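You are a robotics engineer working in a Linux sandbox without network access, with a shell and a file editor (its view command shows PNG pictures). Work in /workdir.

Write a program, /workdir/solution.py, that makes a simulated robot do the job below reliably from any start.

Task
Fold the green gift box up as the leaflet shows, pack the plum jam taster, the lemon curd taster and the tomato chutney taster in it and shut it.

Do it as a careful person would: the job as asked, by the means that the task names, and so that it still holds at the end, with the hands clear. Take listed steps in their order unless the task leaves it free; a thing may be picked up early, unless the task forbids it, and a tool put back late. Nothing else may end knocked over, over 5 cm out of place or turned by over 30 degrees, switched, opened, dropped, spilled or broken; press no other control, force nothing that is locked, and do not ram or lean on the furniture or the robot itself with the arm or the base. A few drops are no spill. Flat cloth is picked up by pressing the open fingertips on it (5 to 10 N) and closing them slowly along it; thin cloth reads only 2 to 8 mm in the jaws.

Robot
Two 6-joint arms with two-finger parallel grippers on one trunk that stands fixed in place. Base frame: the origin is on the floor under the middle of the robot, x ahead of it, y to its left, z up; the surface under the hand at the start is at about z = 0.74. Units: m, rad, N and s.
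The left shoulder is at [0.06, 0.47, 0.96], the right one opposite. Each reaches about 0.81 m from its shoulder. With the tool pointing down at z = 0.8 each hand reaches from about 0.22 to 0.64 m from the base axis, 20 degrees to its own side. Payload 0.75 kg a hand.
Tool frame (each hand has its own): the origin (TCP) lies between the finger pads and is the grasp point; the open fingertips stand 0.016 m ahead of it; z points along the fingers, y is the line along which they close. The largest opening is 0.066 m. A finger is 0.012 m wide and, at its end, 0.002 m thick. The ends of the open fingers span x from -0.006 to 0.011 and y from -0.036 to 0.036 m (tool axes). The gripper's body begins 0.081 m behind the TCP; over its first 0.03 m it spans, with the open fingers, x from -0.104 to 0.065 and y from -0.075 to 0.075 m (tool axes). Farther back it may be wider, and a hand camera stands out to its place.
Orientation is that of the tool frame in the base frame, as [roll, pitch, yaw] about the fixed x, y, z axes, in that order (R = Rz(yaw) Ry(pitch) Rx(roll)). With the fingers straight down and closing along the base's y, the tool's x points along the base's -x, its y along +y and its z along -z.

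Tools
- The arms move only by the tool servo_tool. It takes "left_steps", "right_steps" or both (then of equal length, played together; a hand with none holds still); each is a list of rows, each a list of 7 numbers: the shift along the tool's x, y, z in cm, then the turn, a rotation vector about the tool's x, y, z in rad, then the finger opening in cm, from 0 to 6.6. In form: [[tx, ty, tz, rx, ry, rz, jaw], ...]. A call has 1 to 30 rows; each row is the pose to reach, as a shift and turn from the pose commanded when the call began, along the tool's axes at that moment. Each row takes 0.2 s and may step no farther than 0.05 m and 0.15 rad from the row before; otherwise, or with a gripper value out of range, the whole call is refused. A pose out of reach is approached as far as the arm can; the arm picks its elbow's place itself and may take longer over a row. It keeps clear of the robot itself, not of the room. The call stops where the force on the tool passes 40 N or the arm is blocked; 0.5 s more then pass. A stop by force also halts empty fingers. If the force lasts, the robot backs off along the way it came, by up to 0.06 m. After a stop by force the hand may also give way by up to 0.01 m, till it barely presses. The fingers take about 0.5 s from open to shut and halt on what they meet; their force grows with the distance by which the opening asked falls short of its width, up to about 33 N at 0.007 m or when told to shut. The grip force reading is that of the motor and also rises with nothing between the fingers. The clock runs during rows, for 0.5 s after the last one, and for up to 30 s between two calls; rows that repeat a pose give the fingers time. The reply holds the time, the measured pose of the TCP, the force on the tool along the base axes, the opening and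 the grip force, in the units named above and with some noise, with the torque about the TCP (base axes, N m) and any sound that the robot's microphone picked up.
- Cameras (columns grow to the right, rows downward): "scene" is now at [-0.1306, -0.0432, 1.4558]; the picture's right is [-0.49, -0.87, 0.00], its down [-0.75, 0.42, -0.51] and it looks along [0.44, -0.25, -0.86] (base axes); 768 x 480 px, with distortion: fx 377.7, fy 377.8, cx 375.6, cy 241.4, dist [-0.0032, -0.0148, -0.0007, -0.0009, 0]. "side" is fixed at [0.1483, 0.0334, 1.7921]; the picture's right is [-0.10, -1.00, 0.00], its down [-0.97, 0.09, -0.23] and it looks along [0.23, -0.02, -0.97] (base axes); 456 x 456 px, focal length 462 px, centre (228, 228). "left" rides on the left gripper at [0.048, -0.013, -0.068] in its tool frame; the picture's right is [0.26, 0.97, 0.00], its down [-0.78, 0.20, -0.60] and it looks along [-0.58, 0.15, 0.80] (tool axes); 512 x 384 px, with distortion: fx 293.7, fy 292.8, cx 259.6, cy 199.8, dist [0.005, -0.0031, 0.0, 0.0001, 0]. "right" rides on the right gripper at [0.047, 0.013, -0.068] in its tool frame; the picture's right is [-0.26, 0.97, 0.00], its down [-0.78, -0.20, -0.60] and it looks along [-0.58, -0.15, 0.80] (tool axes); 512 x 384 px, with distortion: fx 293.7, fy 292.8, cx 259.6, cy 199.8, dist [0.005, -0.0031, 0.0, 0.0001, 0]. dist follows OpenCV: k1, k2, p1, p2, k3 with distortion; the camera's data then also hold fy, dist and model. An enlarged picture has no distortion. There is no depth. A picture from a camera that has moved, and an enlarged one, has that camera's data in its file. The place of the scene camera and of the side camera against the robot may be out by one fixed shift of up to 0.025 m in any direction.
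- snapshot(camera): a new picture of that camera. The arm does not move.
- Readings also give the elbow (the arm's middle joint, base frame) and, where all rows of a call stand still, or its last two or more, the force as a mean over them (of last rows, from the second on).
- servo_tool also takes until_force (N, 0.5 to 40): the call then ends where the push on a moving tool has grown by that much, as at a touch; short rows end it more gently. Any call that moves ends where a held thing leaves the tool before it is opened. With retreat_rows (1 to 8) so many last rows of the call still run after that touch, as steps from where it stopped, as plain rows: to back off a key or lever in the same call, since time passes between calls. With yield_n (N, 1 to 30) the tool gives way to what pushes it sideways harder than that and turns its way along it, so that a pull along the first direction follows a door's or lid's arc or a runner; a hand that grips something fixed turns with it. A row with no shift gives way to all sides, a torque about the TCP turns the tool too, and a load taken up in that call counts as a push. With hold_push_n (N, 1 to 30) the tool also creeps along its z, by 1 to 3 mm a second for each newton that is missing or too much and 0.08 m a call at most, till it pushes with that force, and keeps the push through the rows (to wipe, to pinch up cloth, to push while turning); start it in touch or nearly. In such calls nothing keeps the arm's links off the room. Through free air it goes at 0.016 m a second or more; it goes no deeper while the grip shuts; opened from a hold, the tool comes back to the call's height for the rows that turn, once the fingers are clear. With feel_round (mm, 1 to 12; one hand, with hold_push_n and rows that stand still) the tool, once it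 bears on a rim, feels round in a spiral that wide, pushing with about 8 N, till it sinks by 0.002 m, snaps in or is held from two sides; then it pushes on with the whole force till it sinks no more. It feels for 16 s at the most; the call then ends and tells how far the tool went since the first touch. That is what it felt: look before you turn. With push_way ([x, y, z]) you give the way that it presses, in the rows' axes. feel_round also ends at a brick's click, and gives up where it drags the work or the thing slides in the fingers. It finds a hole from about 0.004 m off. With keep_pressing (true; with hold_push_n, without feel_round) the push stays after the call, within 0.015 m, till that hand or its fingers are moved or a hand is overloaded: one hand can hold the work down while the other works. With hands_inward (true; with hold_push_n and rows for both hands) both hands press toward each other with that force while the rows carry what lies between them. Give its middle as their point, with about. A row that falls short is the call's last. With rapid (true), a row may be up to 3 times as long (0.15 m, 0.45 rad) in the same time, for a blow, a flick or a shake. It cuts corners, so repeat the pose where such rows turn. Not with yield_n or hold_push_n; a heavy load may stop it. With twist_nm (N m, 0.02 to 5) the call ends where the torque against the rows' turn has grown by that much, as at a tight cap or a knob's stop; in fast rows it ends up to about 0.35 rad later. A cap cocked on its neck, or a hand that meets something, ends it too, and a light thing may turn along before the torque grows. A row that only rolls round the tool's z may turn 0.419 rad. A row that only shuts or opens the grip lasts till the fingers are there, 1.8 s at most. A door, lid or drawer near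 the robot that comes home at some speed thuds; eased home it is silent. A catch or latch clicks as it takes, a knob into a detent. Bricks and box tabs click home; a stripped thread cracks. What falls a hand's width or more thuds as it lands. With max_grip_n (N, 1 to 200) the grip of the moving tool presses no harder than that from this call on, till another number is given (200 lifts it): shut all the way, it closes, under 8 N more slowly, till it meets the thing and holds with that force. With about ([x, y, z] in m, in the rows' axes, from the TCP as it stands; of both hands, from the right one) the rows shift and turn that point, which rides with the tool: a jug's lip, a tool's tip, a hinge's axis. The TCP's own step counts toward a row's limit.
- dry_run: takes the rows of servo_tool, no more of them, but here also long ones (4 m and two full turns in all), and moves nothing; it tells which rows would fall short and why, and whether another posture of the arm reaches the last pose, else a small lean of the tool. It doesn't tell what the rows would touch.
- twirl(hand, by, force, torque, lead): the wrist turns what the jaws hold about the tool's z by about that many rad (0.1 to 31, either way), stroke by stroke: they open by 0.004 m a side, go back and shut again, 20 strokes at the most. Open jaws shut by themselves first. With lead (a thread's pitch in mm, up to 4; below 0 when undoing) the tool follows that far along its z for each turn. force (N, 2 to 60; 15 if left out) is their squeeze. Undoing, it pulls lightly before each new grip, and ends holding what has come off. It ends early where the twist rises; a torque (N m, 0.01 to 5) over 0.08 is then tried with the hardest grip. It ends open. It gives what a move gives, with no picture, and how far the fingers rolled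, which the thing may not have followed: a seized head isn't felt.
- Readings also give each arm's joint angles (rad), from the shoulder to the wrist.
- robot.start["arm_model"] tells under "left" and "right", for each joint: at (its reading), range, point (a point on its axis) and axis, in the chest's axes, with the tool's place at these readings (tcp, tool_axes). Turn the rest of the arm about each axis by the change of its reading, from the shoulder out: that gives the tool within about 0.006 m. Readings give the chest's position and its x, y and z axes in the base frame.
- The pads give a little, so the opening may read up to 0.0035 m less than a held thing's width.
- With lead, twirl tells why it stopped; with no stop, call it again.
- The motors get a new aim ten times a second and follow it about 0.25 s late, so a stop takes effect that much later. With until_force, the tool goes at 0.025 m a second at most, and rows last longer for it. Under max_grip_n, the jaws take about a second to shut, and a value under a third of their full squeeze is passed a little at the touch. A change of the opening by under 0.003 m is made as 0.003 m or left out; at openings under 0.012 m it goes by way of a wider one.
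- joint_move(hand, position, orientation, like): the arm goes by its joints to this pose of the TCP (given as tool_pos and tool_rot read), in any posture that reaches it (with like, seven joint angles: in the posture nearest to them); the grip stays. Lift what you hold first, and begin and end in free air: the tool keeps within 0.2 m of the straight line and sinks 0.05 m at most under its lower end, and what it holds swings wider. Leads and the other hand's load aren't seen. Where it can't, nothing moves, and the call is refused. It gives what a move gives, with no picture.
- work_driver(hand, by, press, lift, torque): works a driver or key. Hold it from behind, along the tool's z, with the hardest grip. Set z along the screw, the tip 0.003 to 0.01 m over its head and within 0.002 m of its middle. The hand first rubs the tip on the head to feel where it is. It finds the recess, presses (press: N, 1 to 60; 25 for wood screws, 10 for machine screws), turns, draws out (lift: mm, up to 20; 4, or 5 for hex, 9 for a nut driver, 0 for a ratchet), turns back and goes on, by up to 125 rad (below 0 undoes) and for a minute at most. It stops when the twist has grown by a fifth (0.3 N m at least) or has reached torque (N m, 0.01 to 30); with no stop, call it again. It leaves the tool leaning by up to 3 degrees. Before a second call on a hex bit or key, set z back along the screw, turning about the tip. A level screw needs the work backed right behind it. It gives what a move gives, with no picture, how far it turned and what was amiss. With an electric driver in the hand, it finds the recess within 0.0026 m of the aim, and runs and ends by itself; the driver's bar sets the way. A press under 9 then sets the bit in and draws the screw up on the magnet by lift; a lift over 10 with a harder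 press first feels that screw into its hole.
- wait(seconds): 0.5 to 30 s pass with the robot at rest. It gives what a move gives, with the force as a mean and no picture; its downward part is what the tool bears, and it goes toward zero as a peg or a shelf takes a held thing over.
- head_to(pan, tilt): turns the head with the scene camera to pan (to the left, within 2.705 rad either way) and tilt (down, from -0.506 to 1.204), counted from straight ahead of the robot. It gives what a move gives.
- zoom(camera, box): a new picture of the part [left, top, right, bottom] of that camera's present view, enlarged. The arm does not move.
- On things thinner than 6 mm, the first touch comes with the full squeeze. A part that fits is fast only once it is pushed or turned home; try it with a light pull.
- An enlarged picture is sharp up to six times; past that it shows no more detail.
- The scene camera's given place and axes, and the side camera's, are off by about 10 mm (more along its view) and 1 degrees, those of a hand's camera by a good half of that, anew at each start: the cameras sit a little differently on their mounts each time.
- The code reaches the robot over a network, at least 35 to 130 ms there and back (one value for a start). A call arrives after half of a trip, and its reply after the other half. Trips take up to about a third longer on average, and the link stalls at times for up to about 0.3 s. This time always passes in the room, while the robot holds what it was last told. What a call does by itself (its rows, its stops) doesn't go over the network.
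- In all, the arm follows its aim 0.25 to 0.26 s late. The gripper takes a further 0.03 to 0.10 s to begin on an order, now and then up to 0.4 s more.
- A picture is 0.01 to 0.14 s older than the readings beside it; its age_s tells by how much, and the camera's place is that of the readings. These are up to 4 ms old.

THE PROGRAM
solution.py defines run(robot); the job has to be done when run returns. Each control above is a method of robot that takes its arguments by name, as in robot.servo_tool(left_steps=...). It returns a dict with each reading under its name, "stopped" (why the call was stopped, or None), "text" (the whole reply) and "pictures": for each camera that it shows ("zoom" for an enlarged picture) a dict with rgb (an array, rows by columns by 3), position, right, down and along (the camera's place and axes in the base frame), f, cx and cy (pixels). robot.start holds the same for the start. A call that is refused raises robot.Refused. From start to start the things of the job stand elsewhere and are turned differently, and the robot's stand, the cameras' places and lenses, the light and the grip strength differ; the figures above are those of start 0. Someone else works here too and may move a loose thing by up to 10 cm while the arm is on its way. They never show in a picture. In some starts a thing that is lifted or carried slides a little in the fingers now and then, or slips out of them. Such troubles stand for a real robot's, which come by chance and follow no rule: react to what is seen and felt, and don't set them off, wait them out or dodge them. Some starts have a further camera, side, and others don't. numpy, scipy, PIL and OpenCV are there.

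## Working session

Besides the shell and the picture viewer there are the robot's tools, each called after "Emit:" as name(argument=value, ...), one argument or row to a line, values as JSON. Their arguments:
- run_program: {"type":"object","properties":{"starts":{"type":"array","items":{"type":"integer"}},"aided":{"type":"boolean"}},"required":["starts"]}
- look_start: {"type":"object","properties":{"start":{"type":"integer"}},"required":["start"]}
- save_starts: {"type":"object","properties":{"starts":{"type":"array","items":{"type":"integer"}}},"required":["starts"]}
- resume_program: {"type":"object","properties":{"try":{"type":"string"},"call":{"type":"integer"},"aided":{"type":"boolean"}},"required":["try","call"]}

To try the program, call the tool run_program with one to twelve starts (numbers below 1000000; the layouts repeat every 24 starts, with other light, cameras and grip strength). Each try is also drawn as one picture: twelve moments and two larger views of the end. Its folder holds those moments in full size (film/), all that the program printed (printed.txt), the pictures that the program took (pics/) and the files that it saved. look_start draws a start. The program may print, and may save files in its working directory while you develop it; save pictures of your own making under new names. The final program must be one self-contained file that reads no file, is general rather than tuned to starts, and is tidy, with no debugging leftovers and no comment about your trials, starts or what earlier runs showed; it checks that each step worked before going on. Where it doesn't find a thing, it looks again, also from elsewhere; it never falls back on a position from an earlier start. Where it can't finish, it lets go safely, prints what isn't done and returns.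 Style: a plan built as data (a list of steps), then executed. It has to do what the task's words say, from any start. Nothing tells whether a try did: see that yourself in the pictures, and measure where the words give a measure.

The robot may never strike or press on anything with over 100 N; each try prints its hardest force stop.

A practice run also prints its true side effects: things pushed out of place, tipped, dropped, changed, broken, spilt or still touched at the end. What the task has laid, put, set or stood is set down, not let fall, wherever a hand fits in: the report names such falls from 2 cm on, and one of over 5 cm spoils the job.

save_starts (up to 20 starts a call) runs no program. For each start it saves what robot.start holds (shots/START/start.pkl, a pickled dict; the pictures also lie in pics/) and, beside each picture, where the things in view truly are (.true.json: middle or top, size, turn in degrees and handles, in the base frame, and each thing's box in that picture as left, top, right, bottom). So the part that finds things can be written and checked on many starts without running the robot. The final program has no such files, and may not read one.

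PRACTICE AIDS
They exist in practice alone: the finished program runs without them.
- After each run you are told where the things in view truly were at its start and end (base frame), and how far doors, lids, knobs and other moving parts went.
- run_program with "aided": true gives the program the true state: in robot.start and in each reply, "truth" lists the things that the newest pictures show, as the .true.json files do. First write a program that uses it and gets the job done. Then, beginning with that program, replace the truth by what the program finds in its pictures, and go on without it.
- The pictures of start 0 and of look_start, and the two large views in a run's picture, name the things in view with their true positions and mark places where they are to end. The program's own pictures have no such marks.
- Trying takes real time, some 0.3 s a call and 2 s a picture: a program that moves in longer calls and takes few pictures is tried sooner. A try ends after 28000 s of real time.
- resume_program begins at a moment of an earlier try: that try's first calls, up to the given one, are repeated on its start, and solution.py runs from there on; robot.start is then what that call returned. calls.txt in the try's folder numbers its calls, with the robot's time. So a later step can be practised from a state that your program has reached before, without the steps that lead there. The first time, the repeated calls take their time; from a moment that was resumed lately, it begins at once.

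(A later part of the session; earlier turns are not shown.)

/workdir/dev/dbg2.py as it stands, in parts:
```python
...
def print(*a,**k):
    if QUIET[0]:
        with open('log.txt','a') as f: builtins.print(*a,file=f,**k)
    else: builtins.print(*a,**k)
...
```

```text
truly, at the start (base frame, m): green gift box middle [0.297, 0.208, 0.741], turned -96.0 degrees; plum jam taster middle [0.361, -0.191, 0.764], turned 77.0 degrees; green gift box inside top [0.301, 0.207, 0.743], turned -96.0 degrees; lemon curd taster middle [0.3, -0.177, 0.764], turned 77.0 degrees; tomato chutney taster middle [0.239, -0.163, 0.764], turned 77.0 degrees; green gift box right back ear middle [0.373, 0.085, 0.741], turned to 0.0 degrees (shut 90.0, open 0.0); green gift box right outer wall middle [0.285, 0.082, 0.741], turned to -0.0 degrees (shut 90.0, open 0.0); green gift box right wall top middle [0.281, 0.047, 0.741], turned to 0.0 degrees (shut 90.0, open 0.0); green gift box back wall middle [0.386, 0.199, 0.741], turned to -0.0 degrees (shut 90.0, open 0.0); green gift box right inner wall middle [0.278, 0.011, 0.741], turned to 0.0 degrees (shut 90.0, open 0.0); taster tray middle [0.3, -0.177, 0.746], turned 77.0 degrees; green gift box right lid wing middle [0.463, 0.085, 0.741], turned to 0.0 degrees (shut 90.0, open 0.0); green gift box right front ear middle [0.199, 0.102, 0.741], turned to -0.0 degrees (shut 90.0, open 0.0); green gift box lid middle [0.473, 0.19, 0.741], turned to -0.0 degrees (shut 90.0, open 0.0); green gift box front wall middle [0.209, 0.216, 0.741], turned to 0.0 degrees (shut 90.0, open 0.0); green gift box left back ear middle [0.396, 0.314, 0.741], turned to 0.0 degrees (shut 90.0, open 0.0)
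truly, at the end (base frame, m): green gift box middle [0.335, 0.1, 0.741], turned -88.0 degrees; plum jam taster middle [0.365, 0.106, 0.762], turned 79.0 degrees; green gift box inside top [0.339, 0.1, 0.743], turned -88.0 degrees; lemon curd taster middle [0.326, 0.131, 0.762], turned 134.0 degrees; tomato chutney taster middle [0.346, 0.068, 0.762], turned -147.0 degrees; green gift box left wall top middle [0.331, 0.19, 0.807], turned to 85.9 degrees (shut 90.0, open 0.0); green gift box left lid wing middle [0.329, 0.179, 0.792], turned to 96.6 degrees (shut 90.0, open 0.0); green gift box left outer wall middle [0.331, 0.193, 0.774], turned to 89.6 degrees (shut 90.0, open 0.0); green gift box left front ear middle [0.299, 0.189, 0.773], turned to 89.5 degrees (shut 90.0, open 0.0); green gift box left inner wall middle [0.331, 0.186, 0.775], turned to 93.5 degrees (shut 90.0, open 0.0); green gift box left back ear middle [0.362, 0.191, 0.772], turned to 89.5 degrees (shut 90.0, open 0.0)
truly, parts that move: green gift box right back ear turns from 90 (shut) to 0 (open) degrees: 0 at the start, 0 to 145.1 on the way, 89.5 at the end; green gift box right outer wall turns from 90 (shut) to 0 (open) degrees: -0 at the start, -0 to 90.4 on the way, 89.6 at the end; green gift box right wall top turns from 90 (shut) to 0 (open) degrees: 0 at the start, 0 to 99.4 on the way, 93.4 at the end; green gift box back wall turns from 90 (shut) to 0 (open) degrees: -0 at the start, -0 to 132.3 on the way, 90.9 at the end; green gift box right inner wall turns from 90 (shut) to 0 (open) degrees: 0 at the start, -0.1 to 110.1 on the way, 85.9 at the end; green gift box right lid wing turns from 90 (shut) to 0 (open) degrees: 0 at the start, -1.1 to 167.3 on the way, 99.5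 at the end; green gift box right front ear turns from 90 (shut) to 0 (open) degrees: -0 at the start, -27.9 to 162 on the way, 89.7 at the end; green gift box lid turns from 90 (shut) to 0 (open) degrees: -0 at the start, -1.9 to 91.5 on the way, 79.9 at the end
The box is packed and shut.

start 109: the program ran to its end; ended at 1561 s after 1002 calls; force stops 0; side effects: none; picture: runs/105_start109/film.png
truly, at the start (base frame, m): green gift box middle [0.348, 0.19, 0.741], turned -106.0 degrees; plum jam taster middle [0.263, -0.189, 0.764], turned -61.0 degrees; green gift box inside top [0.352, 0.189, 0.743], turned -106.0 degrees; lemon curd taster middle [0.318, -0.158, 0.764], turned -61.0 degrees; tomato chutney taster middle [0.372, -0.127, 0.764], turned -61.0 degrees; taster tray middle [0.318, -0.158, 0.746], turned -61.0 degrees; green gift box back wall middle [0.434, 0.165, 0.741], turned to -0.0 degrees (shut 90.0, open 0.0); green gift box left outer wall middle [0.384, 0.311, 0.741], turned to -0.0 degrees (shut 90.0, open 0.0); green gift box left back ear middle [0.465, 0.276, 0.741], turned to 0.0 degrees (shut 90.0, open 0.0); green gift box left wall top middle [0.394, 0.345, 0.741], turned to 0.0 degrees (shut 90.0, open 0.0); green gift box front wall middle [0.263, 0.215, 0.741], turned to 0.0 degrees (shut 90.0, open 0.0); green gift box left front ear middle [0.297, 0.325, 0.741], turned to -0.0 degrees (shut 90.0, open 0.0); green gift box left inner wall middle [0.404, 0.379, 0.741], turned to 0.0 degrees (shut 90.0, open 0.0); green gift box lid middle [0.517, 0.14, 0.741], turned to -0.0 degrees (shut 90.0, open 0.0); green gift box left lid wing middle [0.548, 0.242, 0.741], turned to 0.0 degrees (shut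 90.0, open 0.0); green gift box right back ear middle [0.4, 0.055, 0.741], turned to 0.0 degrees (shut 90.0, open 0.0)
truly, at the end (base frame, m): green gift box middle [0.339, 0.103, 0.741], turned -87.0 degrees; plum jam taster middle [0.371, 0.108, 0.762], turned 74.0 degrees; green gift box inside top [0.343, 0.103, 0.743], turned -87.0 degrees; lemon curd taster middle [0.326, 0.132, 0.762], turned -85.0 degrees; tomato chutney taster middle [0.348, 0.071, 0.762], turned -63.0 degrees; green gift box left wall top middle [0.334, 0.193, 0.807], turned to 82.9 degrees (shut 90.0, open 0.0); green gift box left outer wall middle [0.334, 0.196, 0.774], turned to 89.6 degrees (shut 90.0, open 0.0); green gift box left inner wall middle [0.334, 0.189, 0.775], turned to 96.5 degrees (shut 90.0, open 0.0); green gift box left front ear middle [0.303, 0.191, 0.773], turned to 89.5 degrees (shut 90.0, open 0.0); green gift box left back ear middle [0.365, 0.194, 0.772], turned to 89.5 degrees (shut 90.0, open 0.0); green gift box left lid wing middle [0.336, 0.181, 0.781], turned to 97.4 degrees (shut 90.0, open 0.0)
truly, parts that move: green gift box back wall turns from 90 (shut) to 0 (open) degrees: -0 at the start, -0 to 132 on the way, 91 at the end; green gift box left outer wall turns from 90 (shut) to 0 (open) degrees: -0 at the start, -0 to 90.5 on the way, 89.6 at the end; green gift box left back ear turns from 90 (shut) to 0 (open) degrees: 0 at the start, -1.6 to 152.7 on the way, 89.5 at the end; green gift box left wall top turns from 90 (shut) to 0 (open) degrees: 0 at the start, 0 to 99.4 on the way, 82.9 at the end; green gift box front wall turns from 90 (shut) to 0 (open) degrees: 0 at the start, 0 to 146.9 on the way, 89.4 at the end; green gift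 box left front ear turns from 90 (shut) to 0 (open) degrees: -0 at the start, -27.9 to 156.5 on the way, 89.5 at the end; green gift box left inner wall turns from 90 (shut) to 0 (open) degrees: 0 at the start, 0 to 110.4 on the way, 96.5 at the end; green gift box lid turns from 90 (shut) to 0 (open) degrees: -0 at the start, -2 to 91.5 on the way, 90.8 at the end
Could not shut the lid: the lid crease stands at 84 degrees.
The box is packed and shut.

start 110: the program ran to its end; ended at 1509 s after 952 calls; force stops 0; side effects: none; picture: runs/105_start110/film.png
truly, at the start (base frame, m): green gift box middle [0.36, 0.194, 0.741], turned -109.0 degrees; plum jam taster middle [0.39, -0.149, 0.764], turned -128.0 degrees; green gift box inside top [0.364, 0.193, 0.743], turned -109.0 degrees; lemon curd taster middle [0.44, -0.187, 0.764], turned -128.0 degrees; tomato chutney taster middle [0.49, -0.226, 0.764], turned -128.0 degrees; green gift box right outer wall middle [0.32, 0.075, 0.741], turned to -0.0 degrees (shut 90.0, open 0.0); green gift box right front ear middle [0.24, 0.113, 0.741], turned to -0.0 degrees (shut 90.0, open 0.0); green gift box front wall middle [0.276, 0.222, 0.741], turned to 0.0 degrees (shut 90.0, open 0.0); green gift box right wall top middle [0.309, 0.04, 0.741], turned to 0.0 degrees (shut 90.0, open 0.0); green gift box right back ear middle [0.407, 0.057, 0.741], turned to 0.0 degrees (shut 90.0, open 0.0); green gift box back wall middle [0.444, 0.166, 0.741], turned to -0.0 degrees (shut 90.0, open 0.0); green gift box right inner wall middle [0.297, 0.007, 0.741], turned to 0.0 degrees (shut 90.0, open 0.0); taster tray middle [0.44, -0.187, 0.746], turned -128.0 degrees; green gift box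 left outer wall middle [0.4, 0.313, 0.741], turned to -0.0 degrees (shut 90.0, open 0.0); green gift box left front ear middle [0.313, 0.331, 0.741], turned to -0.0 degrees (shut 90.0, open 0.0); green gift box right lid wing middle [0.494, 0.037, 0.741], turned to 0.0 degrees (shut 90.0, open 0.0)
truly, at the end (base frame, m): green gift box middle [0.349, 0.094, 0.741], turned -90.0 degrees; plum jam taster middle [0.381, 0.097, 0.762], turned -138.0 degrees; green gift box inside top [0.353, 0.094, 0.743], turned -90.0 degrees; lemon curd taster middle [0.337, 0.124, 0.762], turned -132.0 degrees; tomato chutney taster middle [0.348, 0.064, 0.762], turned -120.0 degrees; green gift box left wall top middle [0.348, 0.184, 0.807], turned to 86.5 degrees (shut 90.0, open 0.0); green gift box left outer wall middle [0.348, 0.188, 0.774], turned to 89.6 degrees (shut 90.0, open 0.0); green gift box left front ear middle [0.316, 0.184, 0.773], turned to 89.5 degrees (shut 90.0, open 0.0); green gift box left inner wall middle [0.348, 0.181, 0.775], turned to 92.8 degrees (shut 90.0, open 0.0); green gift box left lid wing middle [0.349, 0.173, 0.781], turned to 97.2 degrees (shut 90.0, open 0.0); green gift box left back ear middle [0.379, 0.185, 0.772], turned to 89.5 degrees (shut 90.0, open 0.0)
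truly, parts that move: green gift box right outer wall turns from 90 (shut) to 0 (open) degrees: -0 at the start, -0 to 90.4 on the way, 89.6 at the end; green gift box right front ear turns from 90 (shut) to 0 (open) degrees: -0 at the start, -26.7 to 160.6 on the way, 89.5 at the end; green gift box front wall turns from 90 (shut) to 0 (open) degrees: 0 at the start, 0 to 146 on the way, 89.5 at the end; green gift box right wall top turns from 90 (shut) to 0 (open) degrees: 0 at the start, 0 to 99.2 on the way, 93.4 at the end; green gift box right back ear turns from 90 (shut) to 0 (open) degrees: 0 at the start, 0 to 148 on the way, 89.5 at the end; green gift box back wall turns from 90 (shut) to 0 (open) degrees: -0 at the start, -0 to 131.5 on the way, 90.9 at the end; green gift box right inner wall turns from 90 (shut) to 0 (open) degrees: 0 at the start, 0 to 109.5 on the way, 85.9 at the end; green gift box left outer wall turns from 90 (shut) to 0 (open) degrees: -0 at the start, -0 to 90.5 on the way, 89.6 at the end
The box is packed and shut.

start 111: the program ran to its end; ended at 1535 s after 1050 calls; force stops 0; side effects: none; picture: runs/105_start111/film.png
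truly, at the start (base frame, m): green gift box middle [0.275, -0.005, 0.741], turned -116.0 degrees; plum jam taster middle [0.41, -0.322, 0.764], turned 72.0 degrees; green gift box inside top [0.278, -0.006, 0.743], turned -116.0 degrees; lemon curd taster middle [0.35, -0.303, 0.764], turned 72.0 degrees; tomato chutney taster middle [0.29, -0.284, 0.764], turned 72.0 degrees; taster tray middle [0.35, -0.303, 0.746], turned 72.0 degrees; green gift box back wall middle [0.355, -0.044, 0.741], turned to -0.0 degrees (shut 90.0, open 0.0); green gift box front wall middle [0.195, 0.035, 0.741], turned to 0.0 degrees (shut 90.0, open 0.0); green gift box right outer wall middle [0.219, -0.118, 0.741], turned to -0.0 degrees (shut 90.0, open 0.0); green gift box right back ear middle [0.302, -0.147, 0.741], turned to 0.0 degrees (shut 90.0, open 0.0); green gift box left outer wall middle [0.331, 0.108, 0.741], turned to -0.0 degrees (shut 90.0, open 0.0); green gift box right wall top middle [0.203, -0.15, 0.741], turned to 0.0 degrees (shut 90.0, open 0.0); green gift box left back ear middle [0.404, 0.06, 0.741], turned to 0.0 degrees (shut 90.0, open 0.0); green gift box lid middle [0.433, -0.083, 0.741], turned to -0.0 degrees (shut 90.0, open 0.0); green gift box left front ear middle [0.247, 0.137, 0.741], turned to -0.0 degrees (shut 90.0, open 0.0); green gift box right lid wing middle [0.386, -0.178, 0.741], turned to 0.0 degrees (shut 90.0, open 0.0)
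truly, at the end (base frame, m): green gift box middle [0.343, 0.097, 0.741], turned -90.0 degrees; plum jam taster middle [0.367, 0.098, 0.762], turned 80.0 degrees; green gift box inside top [0.347, 0.097, 0.743], turned -90.0 degrees; lemon curd taster middle [0.329, 0.126, 0.762], turned 72.0 degrees; tomato chutney taster middle [0.331, 0.065, 0.762], turned 124.0 degrees; taster tray middle [0.35, -0.303, 0.746], turned 72.0 degrees; green gift box left wall top middle [0.343, 0.188, 0.806], turned to 91.0 degrees (shut 90.0, open 0.0); green gift box left outer wall middle [0.343, 0.191, 0.774], turned to 89.6 degrees (shut 90.0, open 0.0); green gift box left front ear middle [0.311, 0.188, 0.773], turned to 89.5 degrees (shut 90.0, open 0.0); green gift box left inner wall middle [0.343, 0.184, 0.774], turned to 88.3 degrees (shut 90.0, open 0.0); green gift box left back ear middle [0.374, 0.188, 0.772], turned to 89.5 degrees (shut 90.0, open 0.0); green gift box left lid wing middle [0.344, 0.176, 0.781], turned to 97.9 degrees (shut 90.0, open 0.0)
truly, parts that move: green gift box back wall turns from 90 (shut) to 0 (open) degrees: -0 at the start, -0 to 133 on the way, 91.1 at the end; green gift box front wall turns from 90 (shut) to 0 (open) degrees: 0 at the start, 0 to 146.1 on the way, 89.3 at the end; green gift box right outer wall turns from 90 (shut) to 0 (open) degrees: -0 at the start, -0 to 90.5 on the way, 89.6 at the end; green gift box right back ear turns from 90 (shut) to 0 (open) degrees: 0 at the start, 0 to 150.5 on the way, 89.5 at the end; green gift box left outer wall turns from 90 (shut) to 0 (open) degrees: -0 at the start, -0 to 90.4 on the way, 89.6 at the end; green gift box right wall top turns from 90 (shut) to 0 (open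) degrees: 0 at the start, 0 to 98.6 on the way, 89.1 at the end; green gift box left back ear turns from 90 (shut) to 0 (open) degrees: 0 at the start, -2.2 to 156.5 on the way, 89.5 at the end; green gift box lid turns from 90 (shut) to 0 (open) degrees: -0 at the start, -2.8 to 91.3 on the way, 91.2 at the end
Could not lift the rim of the right side wall: the right inner crease stands at 1 degrees, the right top crease stands at 4 degrees, the right outer crease stands at 1 degrees.
The box is packed and shut.

start 112: the program ran to its end; ended at 1577 s after 994 calls; force stops 0; side effects: none; picture: runs/105_start112/film.png
truly, at the start (base frame, m): green gift box middle [0.287, 0.163, 0.741], turned -100.0 degrees; plum jam taster middle [0.338, -0.117, 0.764], turned -164.0 degrees; green gift box inside top [0.291, 0.162, 0.743], turned -100.0 degrees; lemon curd taster middle [0.356, -0.177, 0.764], turned -164.0 degrees; tomato chutney taster middle [0.374, -0.238, 0.764], turned -164.0 degrees; green gift box back wall middle [0.375, 0.147, 0.741], turned to -0.0 degrees (shut 90.0, open 0.0); green gift box lid middle [0.461, 0.132, 0.741], turned to -0.0 degrees (shut 90.0, open 0.0); taster tray middle [0.356, -0.177, 0.746], turned -164.0 degrees; green gift box left back ear middle [0.394, 0.26, 0.741], turned to 0.0 degrees (shut 90.0, open 0.0); green gift box left lid wing middle [0.48, 0.236, 0.741], turned to 0.0 degrees (shut 90.0, open 0.0); green gift box right back ear middle [0.353, 0.034, 0.741], turned to 0.0 degrees (shut 90.0, open 0.0); green gift box right lid wing middle [0.442, 0.027, 0.741], turned to 0.0 degrees (shut 90.0, open 0.0); green gift box left outer wall middle [0.31, 0.287, 0.741], turned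 to -0.0 degrees (shut 90.0, open 0.0); green gift box tuck flap middle [0.543, 0.117, 0.741], turned to -0.0 degrees (shut 90.0, open 0.0); green gift box right outer wall middle [0.265, 0.039, 0.741], turned to -0.0 degrees (shut 90.0, open 0.0); green gift box left wall top middle [0.316, 0.322, 0.741], turned to 0.0 degrees (shut 90.0, open 0.0)
truly, at the end (base frame, m): green gift box middle [0.341, 0.095, 0.741], turned -89.0 degrees; plum jam taster middle [0.374, 0.102, 0.762], turned -122.0 degrees; green gift box inside top [0.345, 0.095, 0.743], turned -89.0 degrees; lemon curd taster middle [0.328, 0.125, 0.762], turned -143.0 degrees; tomato chutney taster middle [0.347, 0.062, 0.762], turned -158.0 degrees; green gift box left wall top middle [0.339, 0.186, 0.807], turned to 86.8 degrees (shut 90.0, open 0.0); green gift box left outer wall middle [0.339, 0.189, 0.774], turned to 89.6 degrees (shut 90.0, open 0.0); green gift box left front ear middle [0.308, 0.185, 0.773], turned to 89.5 degrees (shut 90.0, open 0.0); green gift box left inner wall middle [0.339, 0.182, 0.775], turned to 92.5 degrees (shut 90.0, open 0.0); green gift box left back ear middle [0.37, 0.186, 0.772], turned to 89.5 degrees (shut 90.0, open 0.0); green gift box left lid wing middle [0.341, 0.174, 0.781], turned to 98.8 degrees (shut 90.0, open 0.0)
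truly, parts that move: green gift box back wall turns from 90 (shut) to 0 (open) degrees: -0 at the start, -0 to 133.2 on the way, 91 at the end; green gift box lid turns from 90 (shut) to 0 (open) degrees: -0 at the start, -2.1 to 91.4 on the way, 91 at the end; green gift box left back ear turns from 90 (shut) to 0 (open) degrees: 0 at the start, -4.9 to 157.7 on the way, 89.5 at the end; green gift box left lid wing turns from 90 (shut) to 0 (open) degrees: 0 at the start, -1.2 to 166 on the way, 98.8 at the end; green gift box right back ear turns from 90 (shut) to 0 (open) degrees: 0 at the start, 0 to 147.7 on the way, 89.5 at the end; green gift box right lid wing turns from 90 (shut) to 0 (open) degrees: 0 at the start, -1.5 to 166.6 on the way, 99 at the end; green gift box left outer wall turns from 90 (shut) to 0 (open) degrees: -0 at the start, -0 to 90.5 on the way, 89.6 at the end; green gift box tuck flap turns from 90 (shut) to 0 (open) degrees: -0 at the start, -1 to 134.5 on the way, 88.6 at the end
Could not lift the rim of the right side wall: the right inner crease stands at -0 degrees, the right top crease stands at 6 degrees, the right outer crease stands at 1 degrees.
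The box is packed and shut.

start 117: the program ran to its end; ended at 1548 s after 1034 calls; force stops 0; side effects: none; picture: runs/105_start117/film.png
truly, at the start (base frame, m): green gift box middle [0.374, 0.273, 0.741], turned -106.0 degrees; plum jam taster middle [0.426, -0.208, 0.764], turned 3.0 degrees; green gift box inside top [0.378, 0.272, 0.743], turned -106.0 degrees; lemon curd taster middle [0.423, -0.145, 0.764], turned 3.0 degrees; tomato chutney taster middle [0.42, -0.082, 0.764], turned 3.0 degrees; green gift box back wall middle [0.46, 0.248, 0.741], turned to -0.0 degrees (shut 90.0, open 0.0); green gift box right back ear middle [0.426, 0.138, 0.741], turned to 0.0 degrees (shut 90.0, open 0.0); green gift box right outer wall middle [0.339, 0.152, 0.741], turned to -0.0 degrees (shut 90.0, open 0.0); green gift box lid middle [0.543, 0.223, 0.741], turned to -0.0 degrees (shut 90.0, open 0.0); green gift box right wall top middle [0.328, 0.118, 0.741], turned to 0.0 degrees (shut 90.0, open 0.0); green gift box front wall middle [0.289, 0.298, 0.741], turned to 0.0 degrees (shut 90.0, open 0.0); green gift box right lid wing middle [0.514, 0.121, 0.741], turned to 0.0 degrees (shut 90.0, open 0.0); green gift box left back ear middle [0.49, 0.359, 0.741], turned to 0.0 degrees (shut 90.0, open 0.0); green gift box right front ear middle [0.258, 0.187, 0.741], turned to -0.0 degrees (shut 90.0, open 0.0); green gift box left outer wall middle [0.409, 0.394, 0.741], turned to -0.0 degrees (shut 90.0, open 0.0); green gift box right inner wall middle [0.319, 0.084, 0.741], turned to 0.0 degrees (shut 90.0, open 0.0)
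truly, at the end (base frame, m): green gift box middle [0.34, 0.096, 0.741], turned -89.0 degrees; plum jam taster middle [0.373, 0.103, 0.762], turned -15.0 degrees; green gift box inside top [0.344, 0.097, 0.743], turned -89.0 degrees; lemon curd taster middle [0.329, 0.127, 0.762], turned -16.0 degrees; tomato chutney taster middle [0.348, 0.066, 0.762], turned -2.0 degrees; green gift box left wall top middle [0.339, 0.187, 0.807], turned to 86.4 degrees (shut 90.0, open 0.0); green gift box left outer wall middle [0.339, 0.19, 0.774], turned to 89.6 degrees (shut 90.0, open 0.0); green gift box left front ear middle [0.308, 0.186, 0.773], turned to 89.5 degrees (shut 90.0, open 0.0); green gift box left inner wall middle [0.339, 0.183, 0.775], turned to 93.0 degrees (shut 90.0, open 0.0); green gift box left back ear middle [0.37, 0.187, 0.772], turned to 89.5 degrees (shut 90.0, open 0.0); green gift box left lid wing middle [0.341, 0.176, 0.78], turned to 96.6 degrees (shut 90.0, open 0.0)
truly, parts that move: green gift box back wall turns from 90 (shut) to 0 (open) degrees: -0 at the start, -0 to 131.7 on the way, 91 at the end; green gift box right back ear turns from 90 (shut) to 0 (open) degrees: 0 at the start, 0 to 144.7 on the way, 89.5 at the end; green gift box right outer wall turns from 90 (shut) to 0 (open) degrees: -0 at the start, -0 to 90.5 on the way, 89.6 at the end; green gift box lid turns from 90 (shut) to 0 (open) degrees: -0 at the start, -2.4 to 91.4 on the way, 91.3 at the end; green gift box right wall top turns from 90 (shut) to 0 (open) degrees: 0 at the start, 0 to 98.5 on the way, 80.8 at the end; green gift box front wall turns from 90 (shut) to 0 (open) degrees: 0 at the start, 0 to 146.7 on the way, 89.4 at the end; green gift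 box right lid wing turns from 90 (shut) to 0 (open) degrees: 0 at the start, -1.9 to 167.4 on the way, 98.2 at the end; green gift box left back ear turns from 90 (shut) to 0 (open) degrees: 0 at the start, -2.6 to 148 on the way, 89.5 at the end
The box is packed and shut.
```

```bash
cd /workdir && ls runs/105_start108 runs/105_start108/film && ls runs/105_start108/pics | tail -8 && tail -25 runs/105_start108/calls.txt | cut -c1-260
```

```text
runs/105_start108:
calls.txt
film
film.png
pics
printed.txt
solution.py

runs/105_start108/film:
00_0s.png
01_36s.png
02_80s.png
03_131s.png
04_208s.png
05_325s.png
06_534s.png
07_660s.png
08_823s.png
09_1013s.png
10_1248s.png
11_1493s.png
940_zoom.json
940_zoom.png
973_zoom.json
973_zoom.png
978_zoom.json
978_zoom.png
984_zoom.json
984_zoom.png
935 1450.9 s servo_tool
936 1451.7 s servo_tool
937 1452.6 s servo_tool
938 1453.8 s servo_tool
939 1454.7 s servo_tool
940 1455.5 s servo_tool
941 1456.3 s servo_tool
942 1458.1 s servo_tool
943 1459.1 s servo_tool
944 1460.4 s servo_tool
945 1461.2 s servo_tool
946 1462.0 s servo_tool
947 1463.3 s servo_tool
948 1464.2 s servo_tool
949 1465.0 s servo_tool
950 1465.9 s servo_tool
951 1467.3 s servo_tool
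952 1468.7 s servo_tool
953 1477.4 s wait
954 1480.6 s servo_tool
955 1482.8 s joint_move
956 1483.0 s zoom
957 1487.4 s servo_tool
958 1488.9 s joint_move
959 1493.1 s joint_move
```

View /workdir/runs/105_start108/film.png

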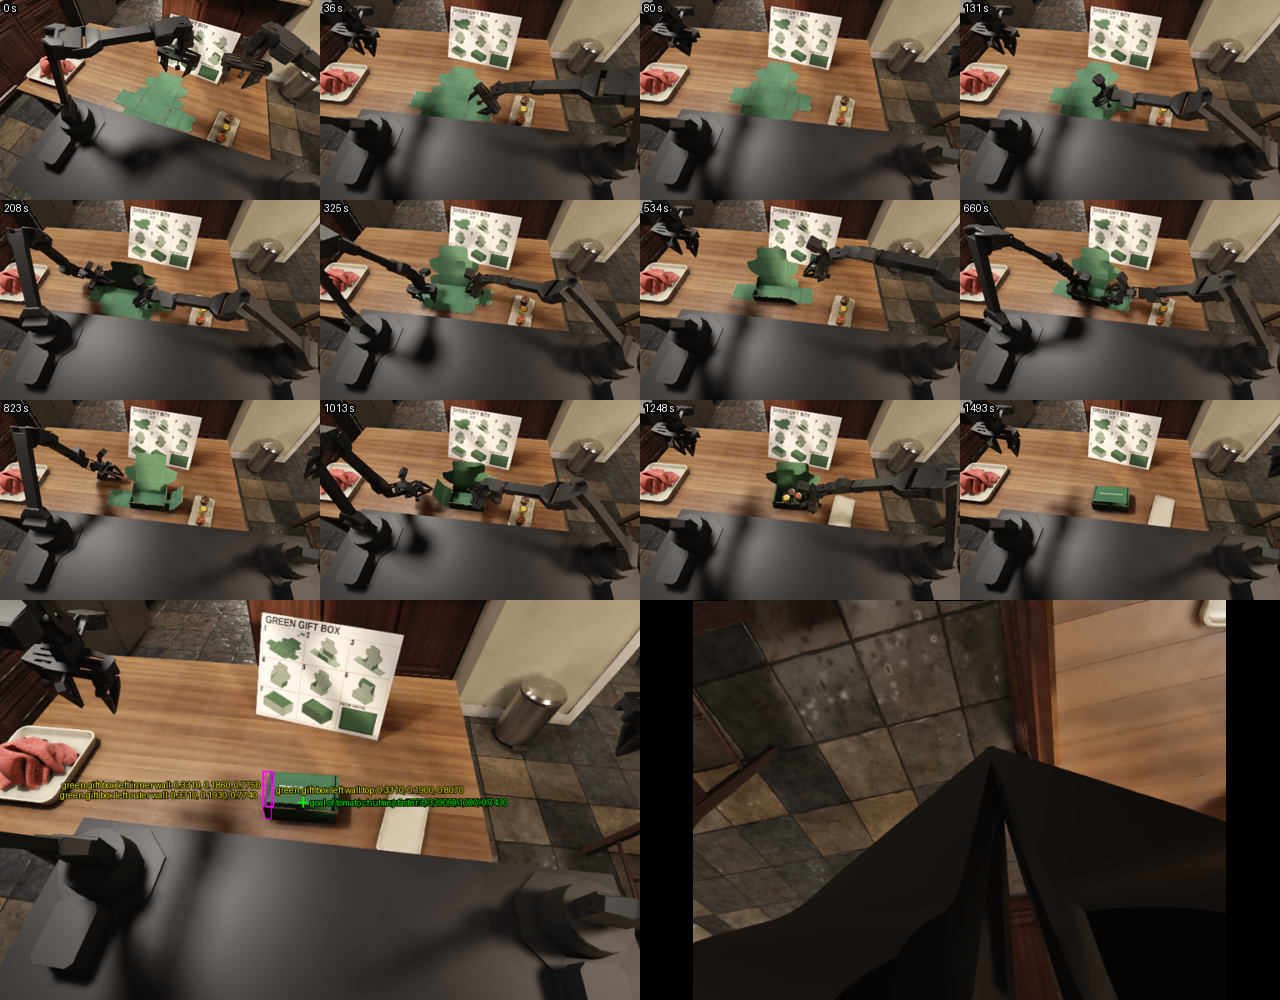

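```bash
cd /workdir && cat dev/dbg2.py dev/tr.sh dev/tq.sh dev/lg.sh
```

```text
def yaw_of(T):
    return np.degrees(np.arctan2(T[1, 0], T[0, 0]))




# ======================= dev layer
import pickle, sys, time, traceback
np.set_printoptions(linewidth=200, suppress=True, precision=1)
def short(n): return ''.join(w[0] for w in n.split()[3:])
NAMES={'fw':'front','bw':'back','l':'lid','tf':'flap'}
for _s in('left','right'): NAMES.update({_s[0]+'fe':_s+' front ear',_s[0]+'be':_s+' back ear',_s[0]+'ow':_s+' outer',_s[0]+'wt':_s+' top',_s[0]+'iw':_s+' inner',_s[0]+'lw':_s+' wing'})
ABBR={v:k for k,v in NAMES.items()}
import builtins
QUIET=[False]
def print(*a,**k):
    if QUIET[0]:
        with open('log.txt','a') as f: builtins.print(*a,file=f,**k)
    else: builtins.print(*a,**k)
class Counted:
    def __init__(s,robot,n=0): s.__dict__.update(robot=robot,n=n,truth={},t=0,fresh=set())
    def __getattr__(s,k):
        v=getattr(s.robot,k)
        if k in('start','Refused'): return v
        def f(**kw):
            s.n+=1
            r=v(**kw); s.t=r.get('time',s.t)
            s.truth.update({t['name']:t for t in r.get('truth',[])}); s.fresh={t['name'] for t in r.get('truth',[])}
            if r.get('stopped'): print('  STOP',s.n,r['stopped'][11:].replace('the held thing left the tool; the commanded pose is now the measured one','slid')[:90])
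            m=[l for l in r.get('text','').split('\n') if l.startswith('heard')]
            if m: print('  HEARD',s.n,m[0][7:60])
            return r
        return f
def true_box(c):
    b=c.truth.get('green gift box')
    return None if b is None else flat_pose(b['centre'][0]*1000,b['centre'][1]*1000,b['yaw']+90)
def true_angles(c): return {NAMES[short(n)]:t['now'] for n,t in c.truth.items() if 'now' in t and n in c.fresh and short(n) in NAMES}
def true_jars(c): return {n[:-7]:np.array(t['centre'])*1000 for n,t in c.truth.items() if n.endswith(' taster') and 'goal' not in n}
class _P(pickle.Pickler):
    def persistent_id(s,o):
        if isinstance(o,Counted): return ('robot',)
        if isinstance(o,type) and globals().get(o.__name__) is o: return ('cls',o.__name__)
        if id(o) in _SHARED: return ('shared',_SHARED[id(o)])
        return None
_SHARED={}
def share(plan):
    for i,st in enumerate(plan):
        for a in('station','hold'):
            if getattr(st,a) is not None: _SHARED.setdefault(id(getattr(st,a)),(st.text,a))
def save(job,text):
    c=job.rig.robot; keep=job.blank_views
    if len(job.blanks)>1: job.blank_views=[]
    with open(f'ck{c.n}.pkl','wb') as f: _P(f).dump((job,text))
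    job.blank_views=keep
def load(path,n,robot,plan):
    c=Counted(robot,n)
    class U_(pickle.Unpickler):
        def persistent_load(s,p):
            if p[0]=='shared': return getattr([st for st in plan if st.text==p[1][0]][0],p[1][1])
            return c if p[0]=='robot' else globals()[p[1]]
    job,text=U_(open(f'/workdir/runs/{path}/ck{n}.pkl','rb')).load()
    if robot is not None and 'left_tool_pos' in robot.start: job.rig.note(robot.start)
    return job,text
_fit=Sighting.fit
def _fit2(self,box,doubtful):
    out=_fit(self,box,doubtful); _fit2.all.append((self,box,list(doubtful),out)); return out
_fit2.all=[]; Sighting.fit=_fit2
_survey=Job.survey
def _survey2(job,likely=None,*a):
    c=job.rig.robot; n0=c.n; doubtful=list(likely or ()); _fit2.all=[]
    try: _survey(job,likely,*a)
    finally:
        sg,guess,dbt,(box,sup)=([f for f in _fit2.all if np.allclose(f[3][0].pose,job.box.pose)] or _fit2.all)[-1]; T=true_box(c); ta=true_angles(c); v=sg.view; box=job.box
        if T is not None:
            e=(inv(T)@box.pose)[:2,3]; ey=(yaw_of(box.pose)-yaw_of(T)+180)%360-180
            bad={k:a for k,a in ta.items() if k in doubtful or abs(a-box.angles[k])>8}|{k:np.nan for k in doubtful if k not in ta}
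            line=f"  s{c.n} {np.round(box.pose[:2,3]).astype(int)} {yaw_of(box.pose):.0f} err{np.round(e).astype(int)}{ey:.0f} q{sup:.2f} "+' '.join(f'{ABBR[k]}={box.angles[k]:.0f}/{a:.0f}' for k,a in bad.items())+(f" tilt{c.truth['green gift box']['tilt']}" if c.truth['green gift box']['tilt']>1 else '')
            if c.n-n0>1 or bad or norm(e)>3 or abs(ey)>1.5 or sup<0.55: print(line)
        with open(f'sv{c.n}.pkl','wb') as f: pickle.dump(dict(rgb=v.rgb,pose=v.pose,focal=v.focal,centre=v.centre,guess=(guess.pose,guess.angles),fit=(box.pose,box.angles),doubtful=dbt,T=T,true=ta,balls=job.rig.balls(),support=sup),f)
Job.survey=_survey2
_perform=Step.perform
STOP_AT=None
class Halt(BaseException): pass
def _perform2(step,job):
    c=job.rig.robot
    save(job,step.text)
    if step.text==STOP_AT: raise Halt()
    print(f'#{c.n} t{c.t:.0f} {step.text}'+(f' (try {step.failures+1})' if step.failures else ''))
    try: _perform(step,job)
    except (Failed,c.Refused) as e:
        print('  FAILED',c.n,[f'{t.name}:{t.lineno}' for t in traceback.extract_tb(e.__traceback__)][2:])
        raise
    if step.action is pack_jar or step.action is calibrate_on_blank:
        tj=true_jars(c); print('  jars',{k[0]:np.round(v[:2]-tj[k][:2]).astype(int).tolist() if k in tj else None for k,v in job.jars.items()},{k[0]:np.round(carry(inv(true_box(c)),tj[k])).astype(int).tolist() for k in job.packed if k in tj})
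Step.perform=_perform2
_cal=calibrate
def calibrate(arms,views,blanks):
    se,B=_cal(arms,views,blanks); T=true_box(_C[0])
    print('  cal',[len(v.rim[0]) for v in views[-1]],*(() if T is None else ((inv(T)@B)[:3,3],round(yaw_of(B)-yaw_of(T),1))))
    return se,B
_choose=Station.choose
def _choose2(st,job):
    T=_choose(st,job); d=T[:2,3]-st.places[0][:2,3]; t=yaw_of(T)-yaw_of(st.places[0])
    if norm(d)>1 or abs(t)>1: print('  station shift',d,round(t))
    return T
Station.choose=_choose2
_C=[None]
def start(robot,resume=None,stop=None,attempts=4):
    global STOP_AT
    QUIET[0]=True; STOP_AT=stop; plan=make_plan(); share(plan)
    if resume:
        t0=float(re.search(r'time: ([\d.]+)',robot.start['text'])[1]) if 'time' not in robot.start else robot.start['time']
        when=lambda r: [float(l.split()[1]) for l in open(f'/workdir/runs/{r[0]}/calls.txt') if l.split()[0]==str(r[1])][0]
        plan0=plan; pick=min(resume,key=lambda r: abs(when(r)-t0)); STOP_AT=pick[2] if len(pick)>2 else stop
        job,text=load(*pick[:2],robot,plan); k=[s.text for s in plan].index(text); plan=[Step('-',lambda job:0)]+plan[k:]
    else: job=Job(Counted(robot))
    _C[0]=job.rig.robot; _J[0]=job
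    try: undone=execute(job,plan,attempts)
    except Halt: print('halted',job.rig.robot.n); return job
    QUIET[0]=False; print('UNDONE' if undone else 'DONE',job.rig.robot.n,job.rig.robot.t,undone[0].text if undone else '')
    return job
_note=Rig.note; _last={}
def _note2(rig,reply):
    _note(rig,reply); c=rig.robot
    if not isinstance(c,Counted) or not QUIET[0] or _J[0] is None or _J[0].box is None: return reply
    fr=[f for f in traceback.extract_stack()[:-1] if f.name not in('send','command','relax','move','follow','play','place','firm','settle','swing','go_round','travel','approach','park','dwell','clear_view','fold_over')][-1]
    B=_J[0].box.pose; R=B[:3,:3].T; T=true_box(c); I=lambda v: ','.join(f'{x:.0f}' for x in v)
    out=f'{c.n} {fr.name}:{fr.lineno}'
    for h,a in rig.arms.items():
        if np.abs(a.q-PARKED).max()<0.1: continue
        p=tip_of(inv(B)@a.goal); key=(h,'g')
        if key in _last and norm(_last[key]-tip_of(a.goal))<0.01 and _J[0].hold is not None and _J[0].hold.hand==h: out+=f' {h[0].upper()}|F{norm(a.force):.0f} m{I(R@rig.miss(h))}'
        else: out+=f' {h[0].upper()}[{I(p)}] m{",".join(f"{x:.1f}" for x in R@rig.miss(h))} p{I(R@a.push)} F{I(R@a.force)} w{a.width:.0f}'
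        _last[key]=tip_of(a.goal)
    if T is not None:
        b=c.truth['green gift box']; out+=f" box{I(carry(inv(B),np.array(b['centre'])*1000))},{(yaw_of(T)-yaw_of(B)+180)%360-180:.0f}"+(f" t{b['tilt']}" if b['tilt'] else '')
    if fr.name in('pack_jar','carry_jar','set_jar_down','grasp_jar') or _J[0].packed:
        for n,t in c.truth.items():
            if n.endswith(' taster') and n in c.fresh:
                p=carry(inv(B if T is None else T),np.array(t['centre'])*1000)
                if norm(p-_last.get(n,0))>1.5 or t.get('tilt'): out+=f" {n[0]}[{I(p)}]"+(f"t{t['tilt']}" if t.get('tilt') else ''); _last[n]=p
    for k,v in true_angles(c).items():
        if abs(v-_last.get(k,0))>STEP_: out+=f' {ABBR[k]}={v:.0f}'; _last[k]=v
    with open('trace.txt','a') as f: f.write(out+'\n')
    return reply
Rig.note=_note2
_J=[None]; STEP_=1.5
#!/bin/bash
awk -v a=$2 -v b=$3 '$1>=a && $1<=b' /workdir/runs/$1/trace.txt | sed 's/^\([0-9]*\) \([a-z_]\{1,8\}\)[a-z_]*:[0-9]*/\1 \2/; s/ p0,0,0//g; s/-0\([, ]\)/0\1/g' | cut -c1-${4:-140}
#!/bin/bash
dev/tr.sh $1 $2 $3 300 | sed 's/ [LR]|F[0-9]* m[-0-9,]*//; s/ box[-0-9,]*//' | cut -c1-${4:-120}
#!/bin/bash
# lg.sh run [from call] : compact log
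f=/workdir/runs/$1/log.txt
awk -v from=${2:-0} '/^#/{n=substr($1,2)+0} n>=from' $f | grep -v '^  s[0-9]* .*q[0-9.]* $' | grep -v "FAILED [0-9]* \[\]" | sed 's/\/nan//g; s/ degrees//g; s/ crease stands at//g; s/^Could not [^:]*:/  ->/; s/^#\([0-9]*\) t[0-9]* /#\1 /; s/^  s\([0-9]*\) \[[^]]*\] [-0-9]* /  s\1 /; s/ the / /g' | cut -c1-130
```

```bash
cd /workdir && sed -n '/^def shut_lid/,/^# ---/p' runs/104_start45/solution.py; grep -n "shut the lid\"" runs/104_start45/solution.py; for r in 104_start45 104_start44 104_start42; do n=$(grep "shut the lid" runs/$r/log.txt | head -1 | sed 's/#\([0-9]*\).*/\1/'); echo == $r $n; dev/tq.sh $r $((n+8)) 2000 130 | tail -22; tail -3 runs/$r/log.txt; done
```

```text
def shut_lid(job):
    """Bring the lid down by its corner, keeping the flap bent in so that it passes inside the front wall."""
    first = with_jaw(over_corner(0, 77, -24), 56)
    way = [over_corner(*row) for row in ((15, 84, -18), (30, 97, -3), (42, 109, 8), (52, 112, 15), (60, 112, 21),
                                         (66, 110, 24), (69, 104, 22, 0, 60), (80, 97, 12, 0, 66), (90, 90, 5, 0, 66),
                                         (91, 90, 5, 5, 66))]
    job.approach("left", [drawn_back(first, 10, 50), first] + way)
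    job.place("left", [drawn_back(first, 10, 15)])
    job.play("left", [first], 10)
    job.firm("left", way, 6, 4)
    job.dwell()
    job.play("left", [Aim(way[-1].pose), drawn_back(way[-1], 0, 10), drawn_back(way[-1], 0, 80)], 8)


# ---------------------------------------------------------------- packing
2092:        Step("shut the lid", shut_lid, (), for_lid, TopHold(), {"lid": 90}, 6),
== 104_start45 917
943 shut_lid L[-24,10,95] m-0.6,-0.9,0.8 p1,0,-4 F-1,1,6 w42 l=55
944 shut_lid L[-26,10,86] m-1.6,-1.3,-0.2 p1,0,-4 F-1,0,5 w45 l=62 tf=112
945 shut_lid L[-26,10,86] m-1.8,-1.1,-0.4 p1,0,-4 F-1,-1,5 w45
946 shut_lid L[-26,10,86] m-1.4,-1.2,-0.2 p1,0,-4 F-3,-1,4 w45
947 shut_lid L[-45,10,85] m9.4,4.7,1.7 p2,0,-3 F4,-3,1 w60 l=60 tf=106
948 shut_lid L[-45,10,85] m2.5,3.2,1.0 p0,0,-4 F3,-2,2 w60 l=63
949 shut_lid L[-45,10,85] m1.3,2.4,0.3 p0,-1,-4 F4,-2,1 w60
950 shut_lid L[-45,10,85] m0.5,2.2,0.2 p0,-2,-4 F2,0,1 w60
951 shut_lid L[-53,10,75] m1.1,-1.6,0.7 p1,-2,-3 F-1,4,3 w65 l=75 tf=101
952 shut_lid L[-53,10,75] m0.8,-1.9,0.2 p0,-1,-3 F-1,2,2 w65
953 shut_lid L[-53,10,75] m0.2,-1.0,0.2 p-1,0,-2 F-1,2,2 w65
954 shut_lid L[-55,10,65] m-1.1,-0.7,1.4 p-1,0,-2 F-1,1,4 w65 l=85 tf=94
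955 shut_lid L[-55,10,64] m-1.2,-0.0,-1.8 p0,0,-9 F0,0,3 w64 l=88 tf=91
956 shut_lid L[-55,10,64] m-1.1,-0.2,-2.0 p0,0,-7 F0,-2,4 w64
957 shut_lid L[-55,10,64] m-1.1,-0.1,-2.0 p-1,1,-5 F1,-1,2 w64
958 shut_lid L[-55,10,64] m-1.3,0.1,-2.0 p-1,1,-3 F0,-1,2 w64
959 shut_lid L[-55,10,64] m-1.5,0.4,-1.9 p-1,1,-3 F0,-1,2 w64
960 shut_lid L[-55,10,144] m0.1,-0.5,0.5 F-1,0,-3 w64 l=86 tf=94
961 perform
965 release R[-5,-104,184] m0.5,0.9,1.0 F0,0,-2 w0
966 release R[-5,-104,184] m-29.1,-31.9,249.9 F3,2,1 w0
967 release
#917 t1417 shut the lid
  s964 [348  99] 2 err[2 0]-0 q0.35 l=90/85 tf=117/94
#964 t1483 take the hands away
== 104_start44 898
917 shut_lid L[-5,10,141] m-2.5,-1.6,0.1 p-1,1,-4 F3,-3,2 w42
918 shut_lid L[-5,10,141] m-2.4,-1.8,-0.1 p-1,1,-4 F3,-2,3 w42
919 shut_lid L[-5,10,141] m-1.9,-1.7,-0.7 p-1,1,-4 F3,-5,2 w42 tf=97
920 shut_lid L[-14,10,122] m-0.3,-0.1,0.5 p-1,2,-3 F1,-5,2 w41 l=41 tf=109
921 shut_lid L[-20,10,107] m-1.2,-0.3,-0.2 p0,2,-3 F0,-3,3 w42 l=52 tf=112
922 shut_lid L[-24,10,95] m-1.0,-0.8,0.9 p0,1,-4 F-1,0,4 w42 l=59
923 shut_lid L[-26,10,86] m0.0,-0.4,1.7 p0,1,-4 F-1,-1,5 w45 l=64
924 shut_lid L[-45,10,85] m7.0,2.1,-0.4 p1,0,-4 F3,-4,2 w61 l=66 tf=105
925 shut_lid L[-45,10,85] m0.3,1.3,-0.1 p-2,1,-2 F4,-3,1 w61 l=68
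926 shut_lid L[-53,10,75] m-2.0,2.2,-0.7 p-1,1,-2 F-1,3,2 w64 l=80 tf=98
927 shut_lid L[-53,10,75] m-2.4,0.8,-1.2 p-1,0,-3 F-1,3,1 w64
928 shut_lid L[-53,10,75] m-1.9,-0.1,-0.9 p0,-1,-2 F-2,4,1 w64
929 shut_lid L[-53,10,75] m-0.1,-1.5,-0.6 p0,-1,-2 F-1,2,1 w64
930 shut_lid L[-55,10,65] m0.5,-1.9,2.0 p0,0,-1 F-2,3,4 w64 l=88 tf=92
931 shut_lid L[-55,10,65] m-0.0,-1.7,0.6 p0,0,-2 F-2,2,3 w64
932 shut_lid L[-55,10,64] m-0.6,0.0,-1.0 p0,1,-7 F0,-2,3 w64 l=91 tf=88
933 shut_lid L[-55,10,64] m-0.3,0.1,-1.2 p0,1,-7 F0,-1,6 w64
934 shut_lid L[-55,10,144] m0.3,0.7,-2.6 F0,0,-2 w64
935 perform
937 release R[-5,-104,184] m1.0,0.9,2.6 F0,0,-2 w0
938 release R[-5,-104,184] m-29.8,-33.5,250.0 F2,2,1 w0
939 release
  s903 [339 102] 1 err[-1  3]-0 q0.76 
  s936 [339 102] 1 err[0 3]0 q0.54 l=94/91
#936 t1419 take the hands away
== 104_start42 1017
1047 shut_lid L[-20,10,107] m-0.6,-1.2,2.2 p1,-1,-4 F0,-1,3 w41
1048 shut_lid L[-20,10,107] m-0.5,-1.3,2.2 p1,-1,-4 F1,-2,2 w41
1049 shut_lid L[-24,10,95] m-1.5,-1.6,1.0 p1,-1,-4 F0,0,5 w42 l=59
1050 shut_lid L[-24,10,95] m-1.8,-1.5,0.5 p1,0,-4 F-2,-1,5 w42
1051 shut_lid L[-24,10,95] m-1.6,-1.1,0.1 p1,0,-4 F-2,0,5 w42
1052 shut_lid L[-26,10,86] m0.4,-1.4,2.3 p2,0,-4 F-1,-1,4 w46 l=63
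1053 shut_lid L[-26,10,86] m0.3,-1.1,1.3 p1,0,-4 F0,1,5 w46
1054 shut_lid L[-45,10,85] m8.8,2.9,0.5 p1,0,-4 F4,-3,0 w60 l=65 tf=105
1055 shut_lid L[-45,10,85] m2.2,2.3,-0.4 p-1,1,-2 F4,-2,1 w60 l=68
1056 shut_lid L[-45,10,85] m-2.1,1.6,-1.2 p-2,0,-2 F4,-3,1 w60
1057 shut_lid L[-45,10,85] m-2.4,1.7,-1.4 p-1,-1,-2 F2,-1,0 w60
1058 shut_lid L[-53,10,75] m-0.1,-1.7,0.2 p0,-2,-2 F-1,4,1 w64 l=79 tf=99
1059 shut_lid L[-55,10,65] m0.1,-2.2,0.9 p0,-1,-2 F-1,3,3 w64 l=88 tf=91
1060 shut_lid L[-55,10,65] m0.0,-2.4,1.0 p-1,0,-2 F0,1,2 w64
1061 shut_lid L[-55,10,65] m-0.5,-1.2,0.9 p-1,1,-2 F-2,1,3 w64
1062 shut_lid L[-55,10,64] m-1.4,0.2,-1.4 p-1,1,-8 F0,-2,6 w64 l=91 tf=88
1063 shut_lid L[-55,10,64] m-1.0,-0.1,-1.6 p-1,1,-8 F0,-2,8 w64
1064 shut_lid L[-55,10,144] m1.6,0.0,0.4 F-1,0,-3 w64
1065 perform
1067 release R[-5,-104,184] m0.8,1.1,2.5 F0,-1,-2 w0
1068 release R[-5,-104,184] m-30.3,-33.3,250.3 F2,2,2 w0
1069 release
  s1024 [337 100] 1 err[-3  2]0 q0.70 
  s1066 [338 100] 1 err[-1  2]0 q0.41 l=95/91 tf=79/88
#1066 t1637 take the hands away
```

```bash
cd /workdir && python3 - <<'E'
import glob,cv2,numpy as np
ims=[]
for s in (119,97,99,105,106,107,108,109,110,111,112,117):
    f=sorted(glob.glob(f'runs/105_start{s}/pics/*_zoom.png'),key=lambda p:int(p.split('/')[-1].split('_')[0]))[-1]
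    im=cv2.imread(f); print(s,f,im.shape); im=cv2.resize(im,(480,300)); im=np.clip(255*(im/255.)**0.6,0,255).astype(np.uint8); cv2.putText(im,str(s),(5,25),0,0.9,(0,0,255),2); ims.append(im)
cv2.imwrite('dev/lids.png',np.vstack([np.hstack(ims[i:i+3]) for i in range(0,12,3)]))
E
```

```text
119 runs/105_start119/pics/1043_zoom.png (480, 768, 3)
97 runs/105_start97/pics/1055_zoom.png (480, 768, 3)
99 runs/105_start99/pics/1023_zoom.png (480, 768, 3)
105 runs/105_start105/pics/1048_zoom.png (480, 768, 3)
106 runs/105_start106/pics/1061_zoom.png (480, 768, 3)
107 runs/105_start107/pics/1142_zoom.png (480, 768, 3)
108 runs/105_start108/pics/1020_zoom.png (480, 768, 3)
109 runs/105_start109/pics/1063_zoom.png (480, 768, 3)
110 runs/105_start110/pics/1013_zoom.png (480, 768, 3)
111 runs/105_start111/pics/1111_zoom.png (480, 768, 3)
112 runs/105_start112/pics/1053_zoom.png (480, 768, 3)
117 runs/105_start117/pics/1096_zoom.png (480, 768, 3)
```

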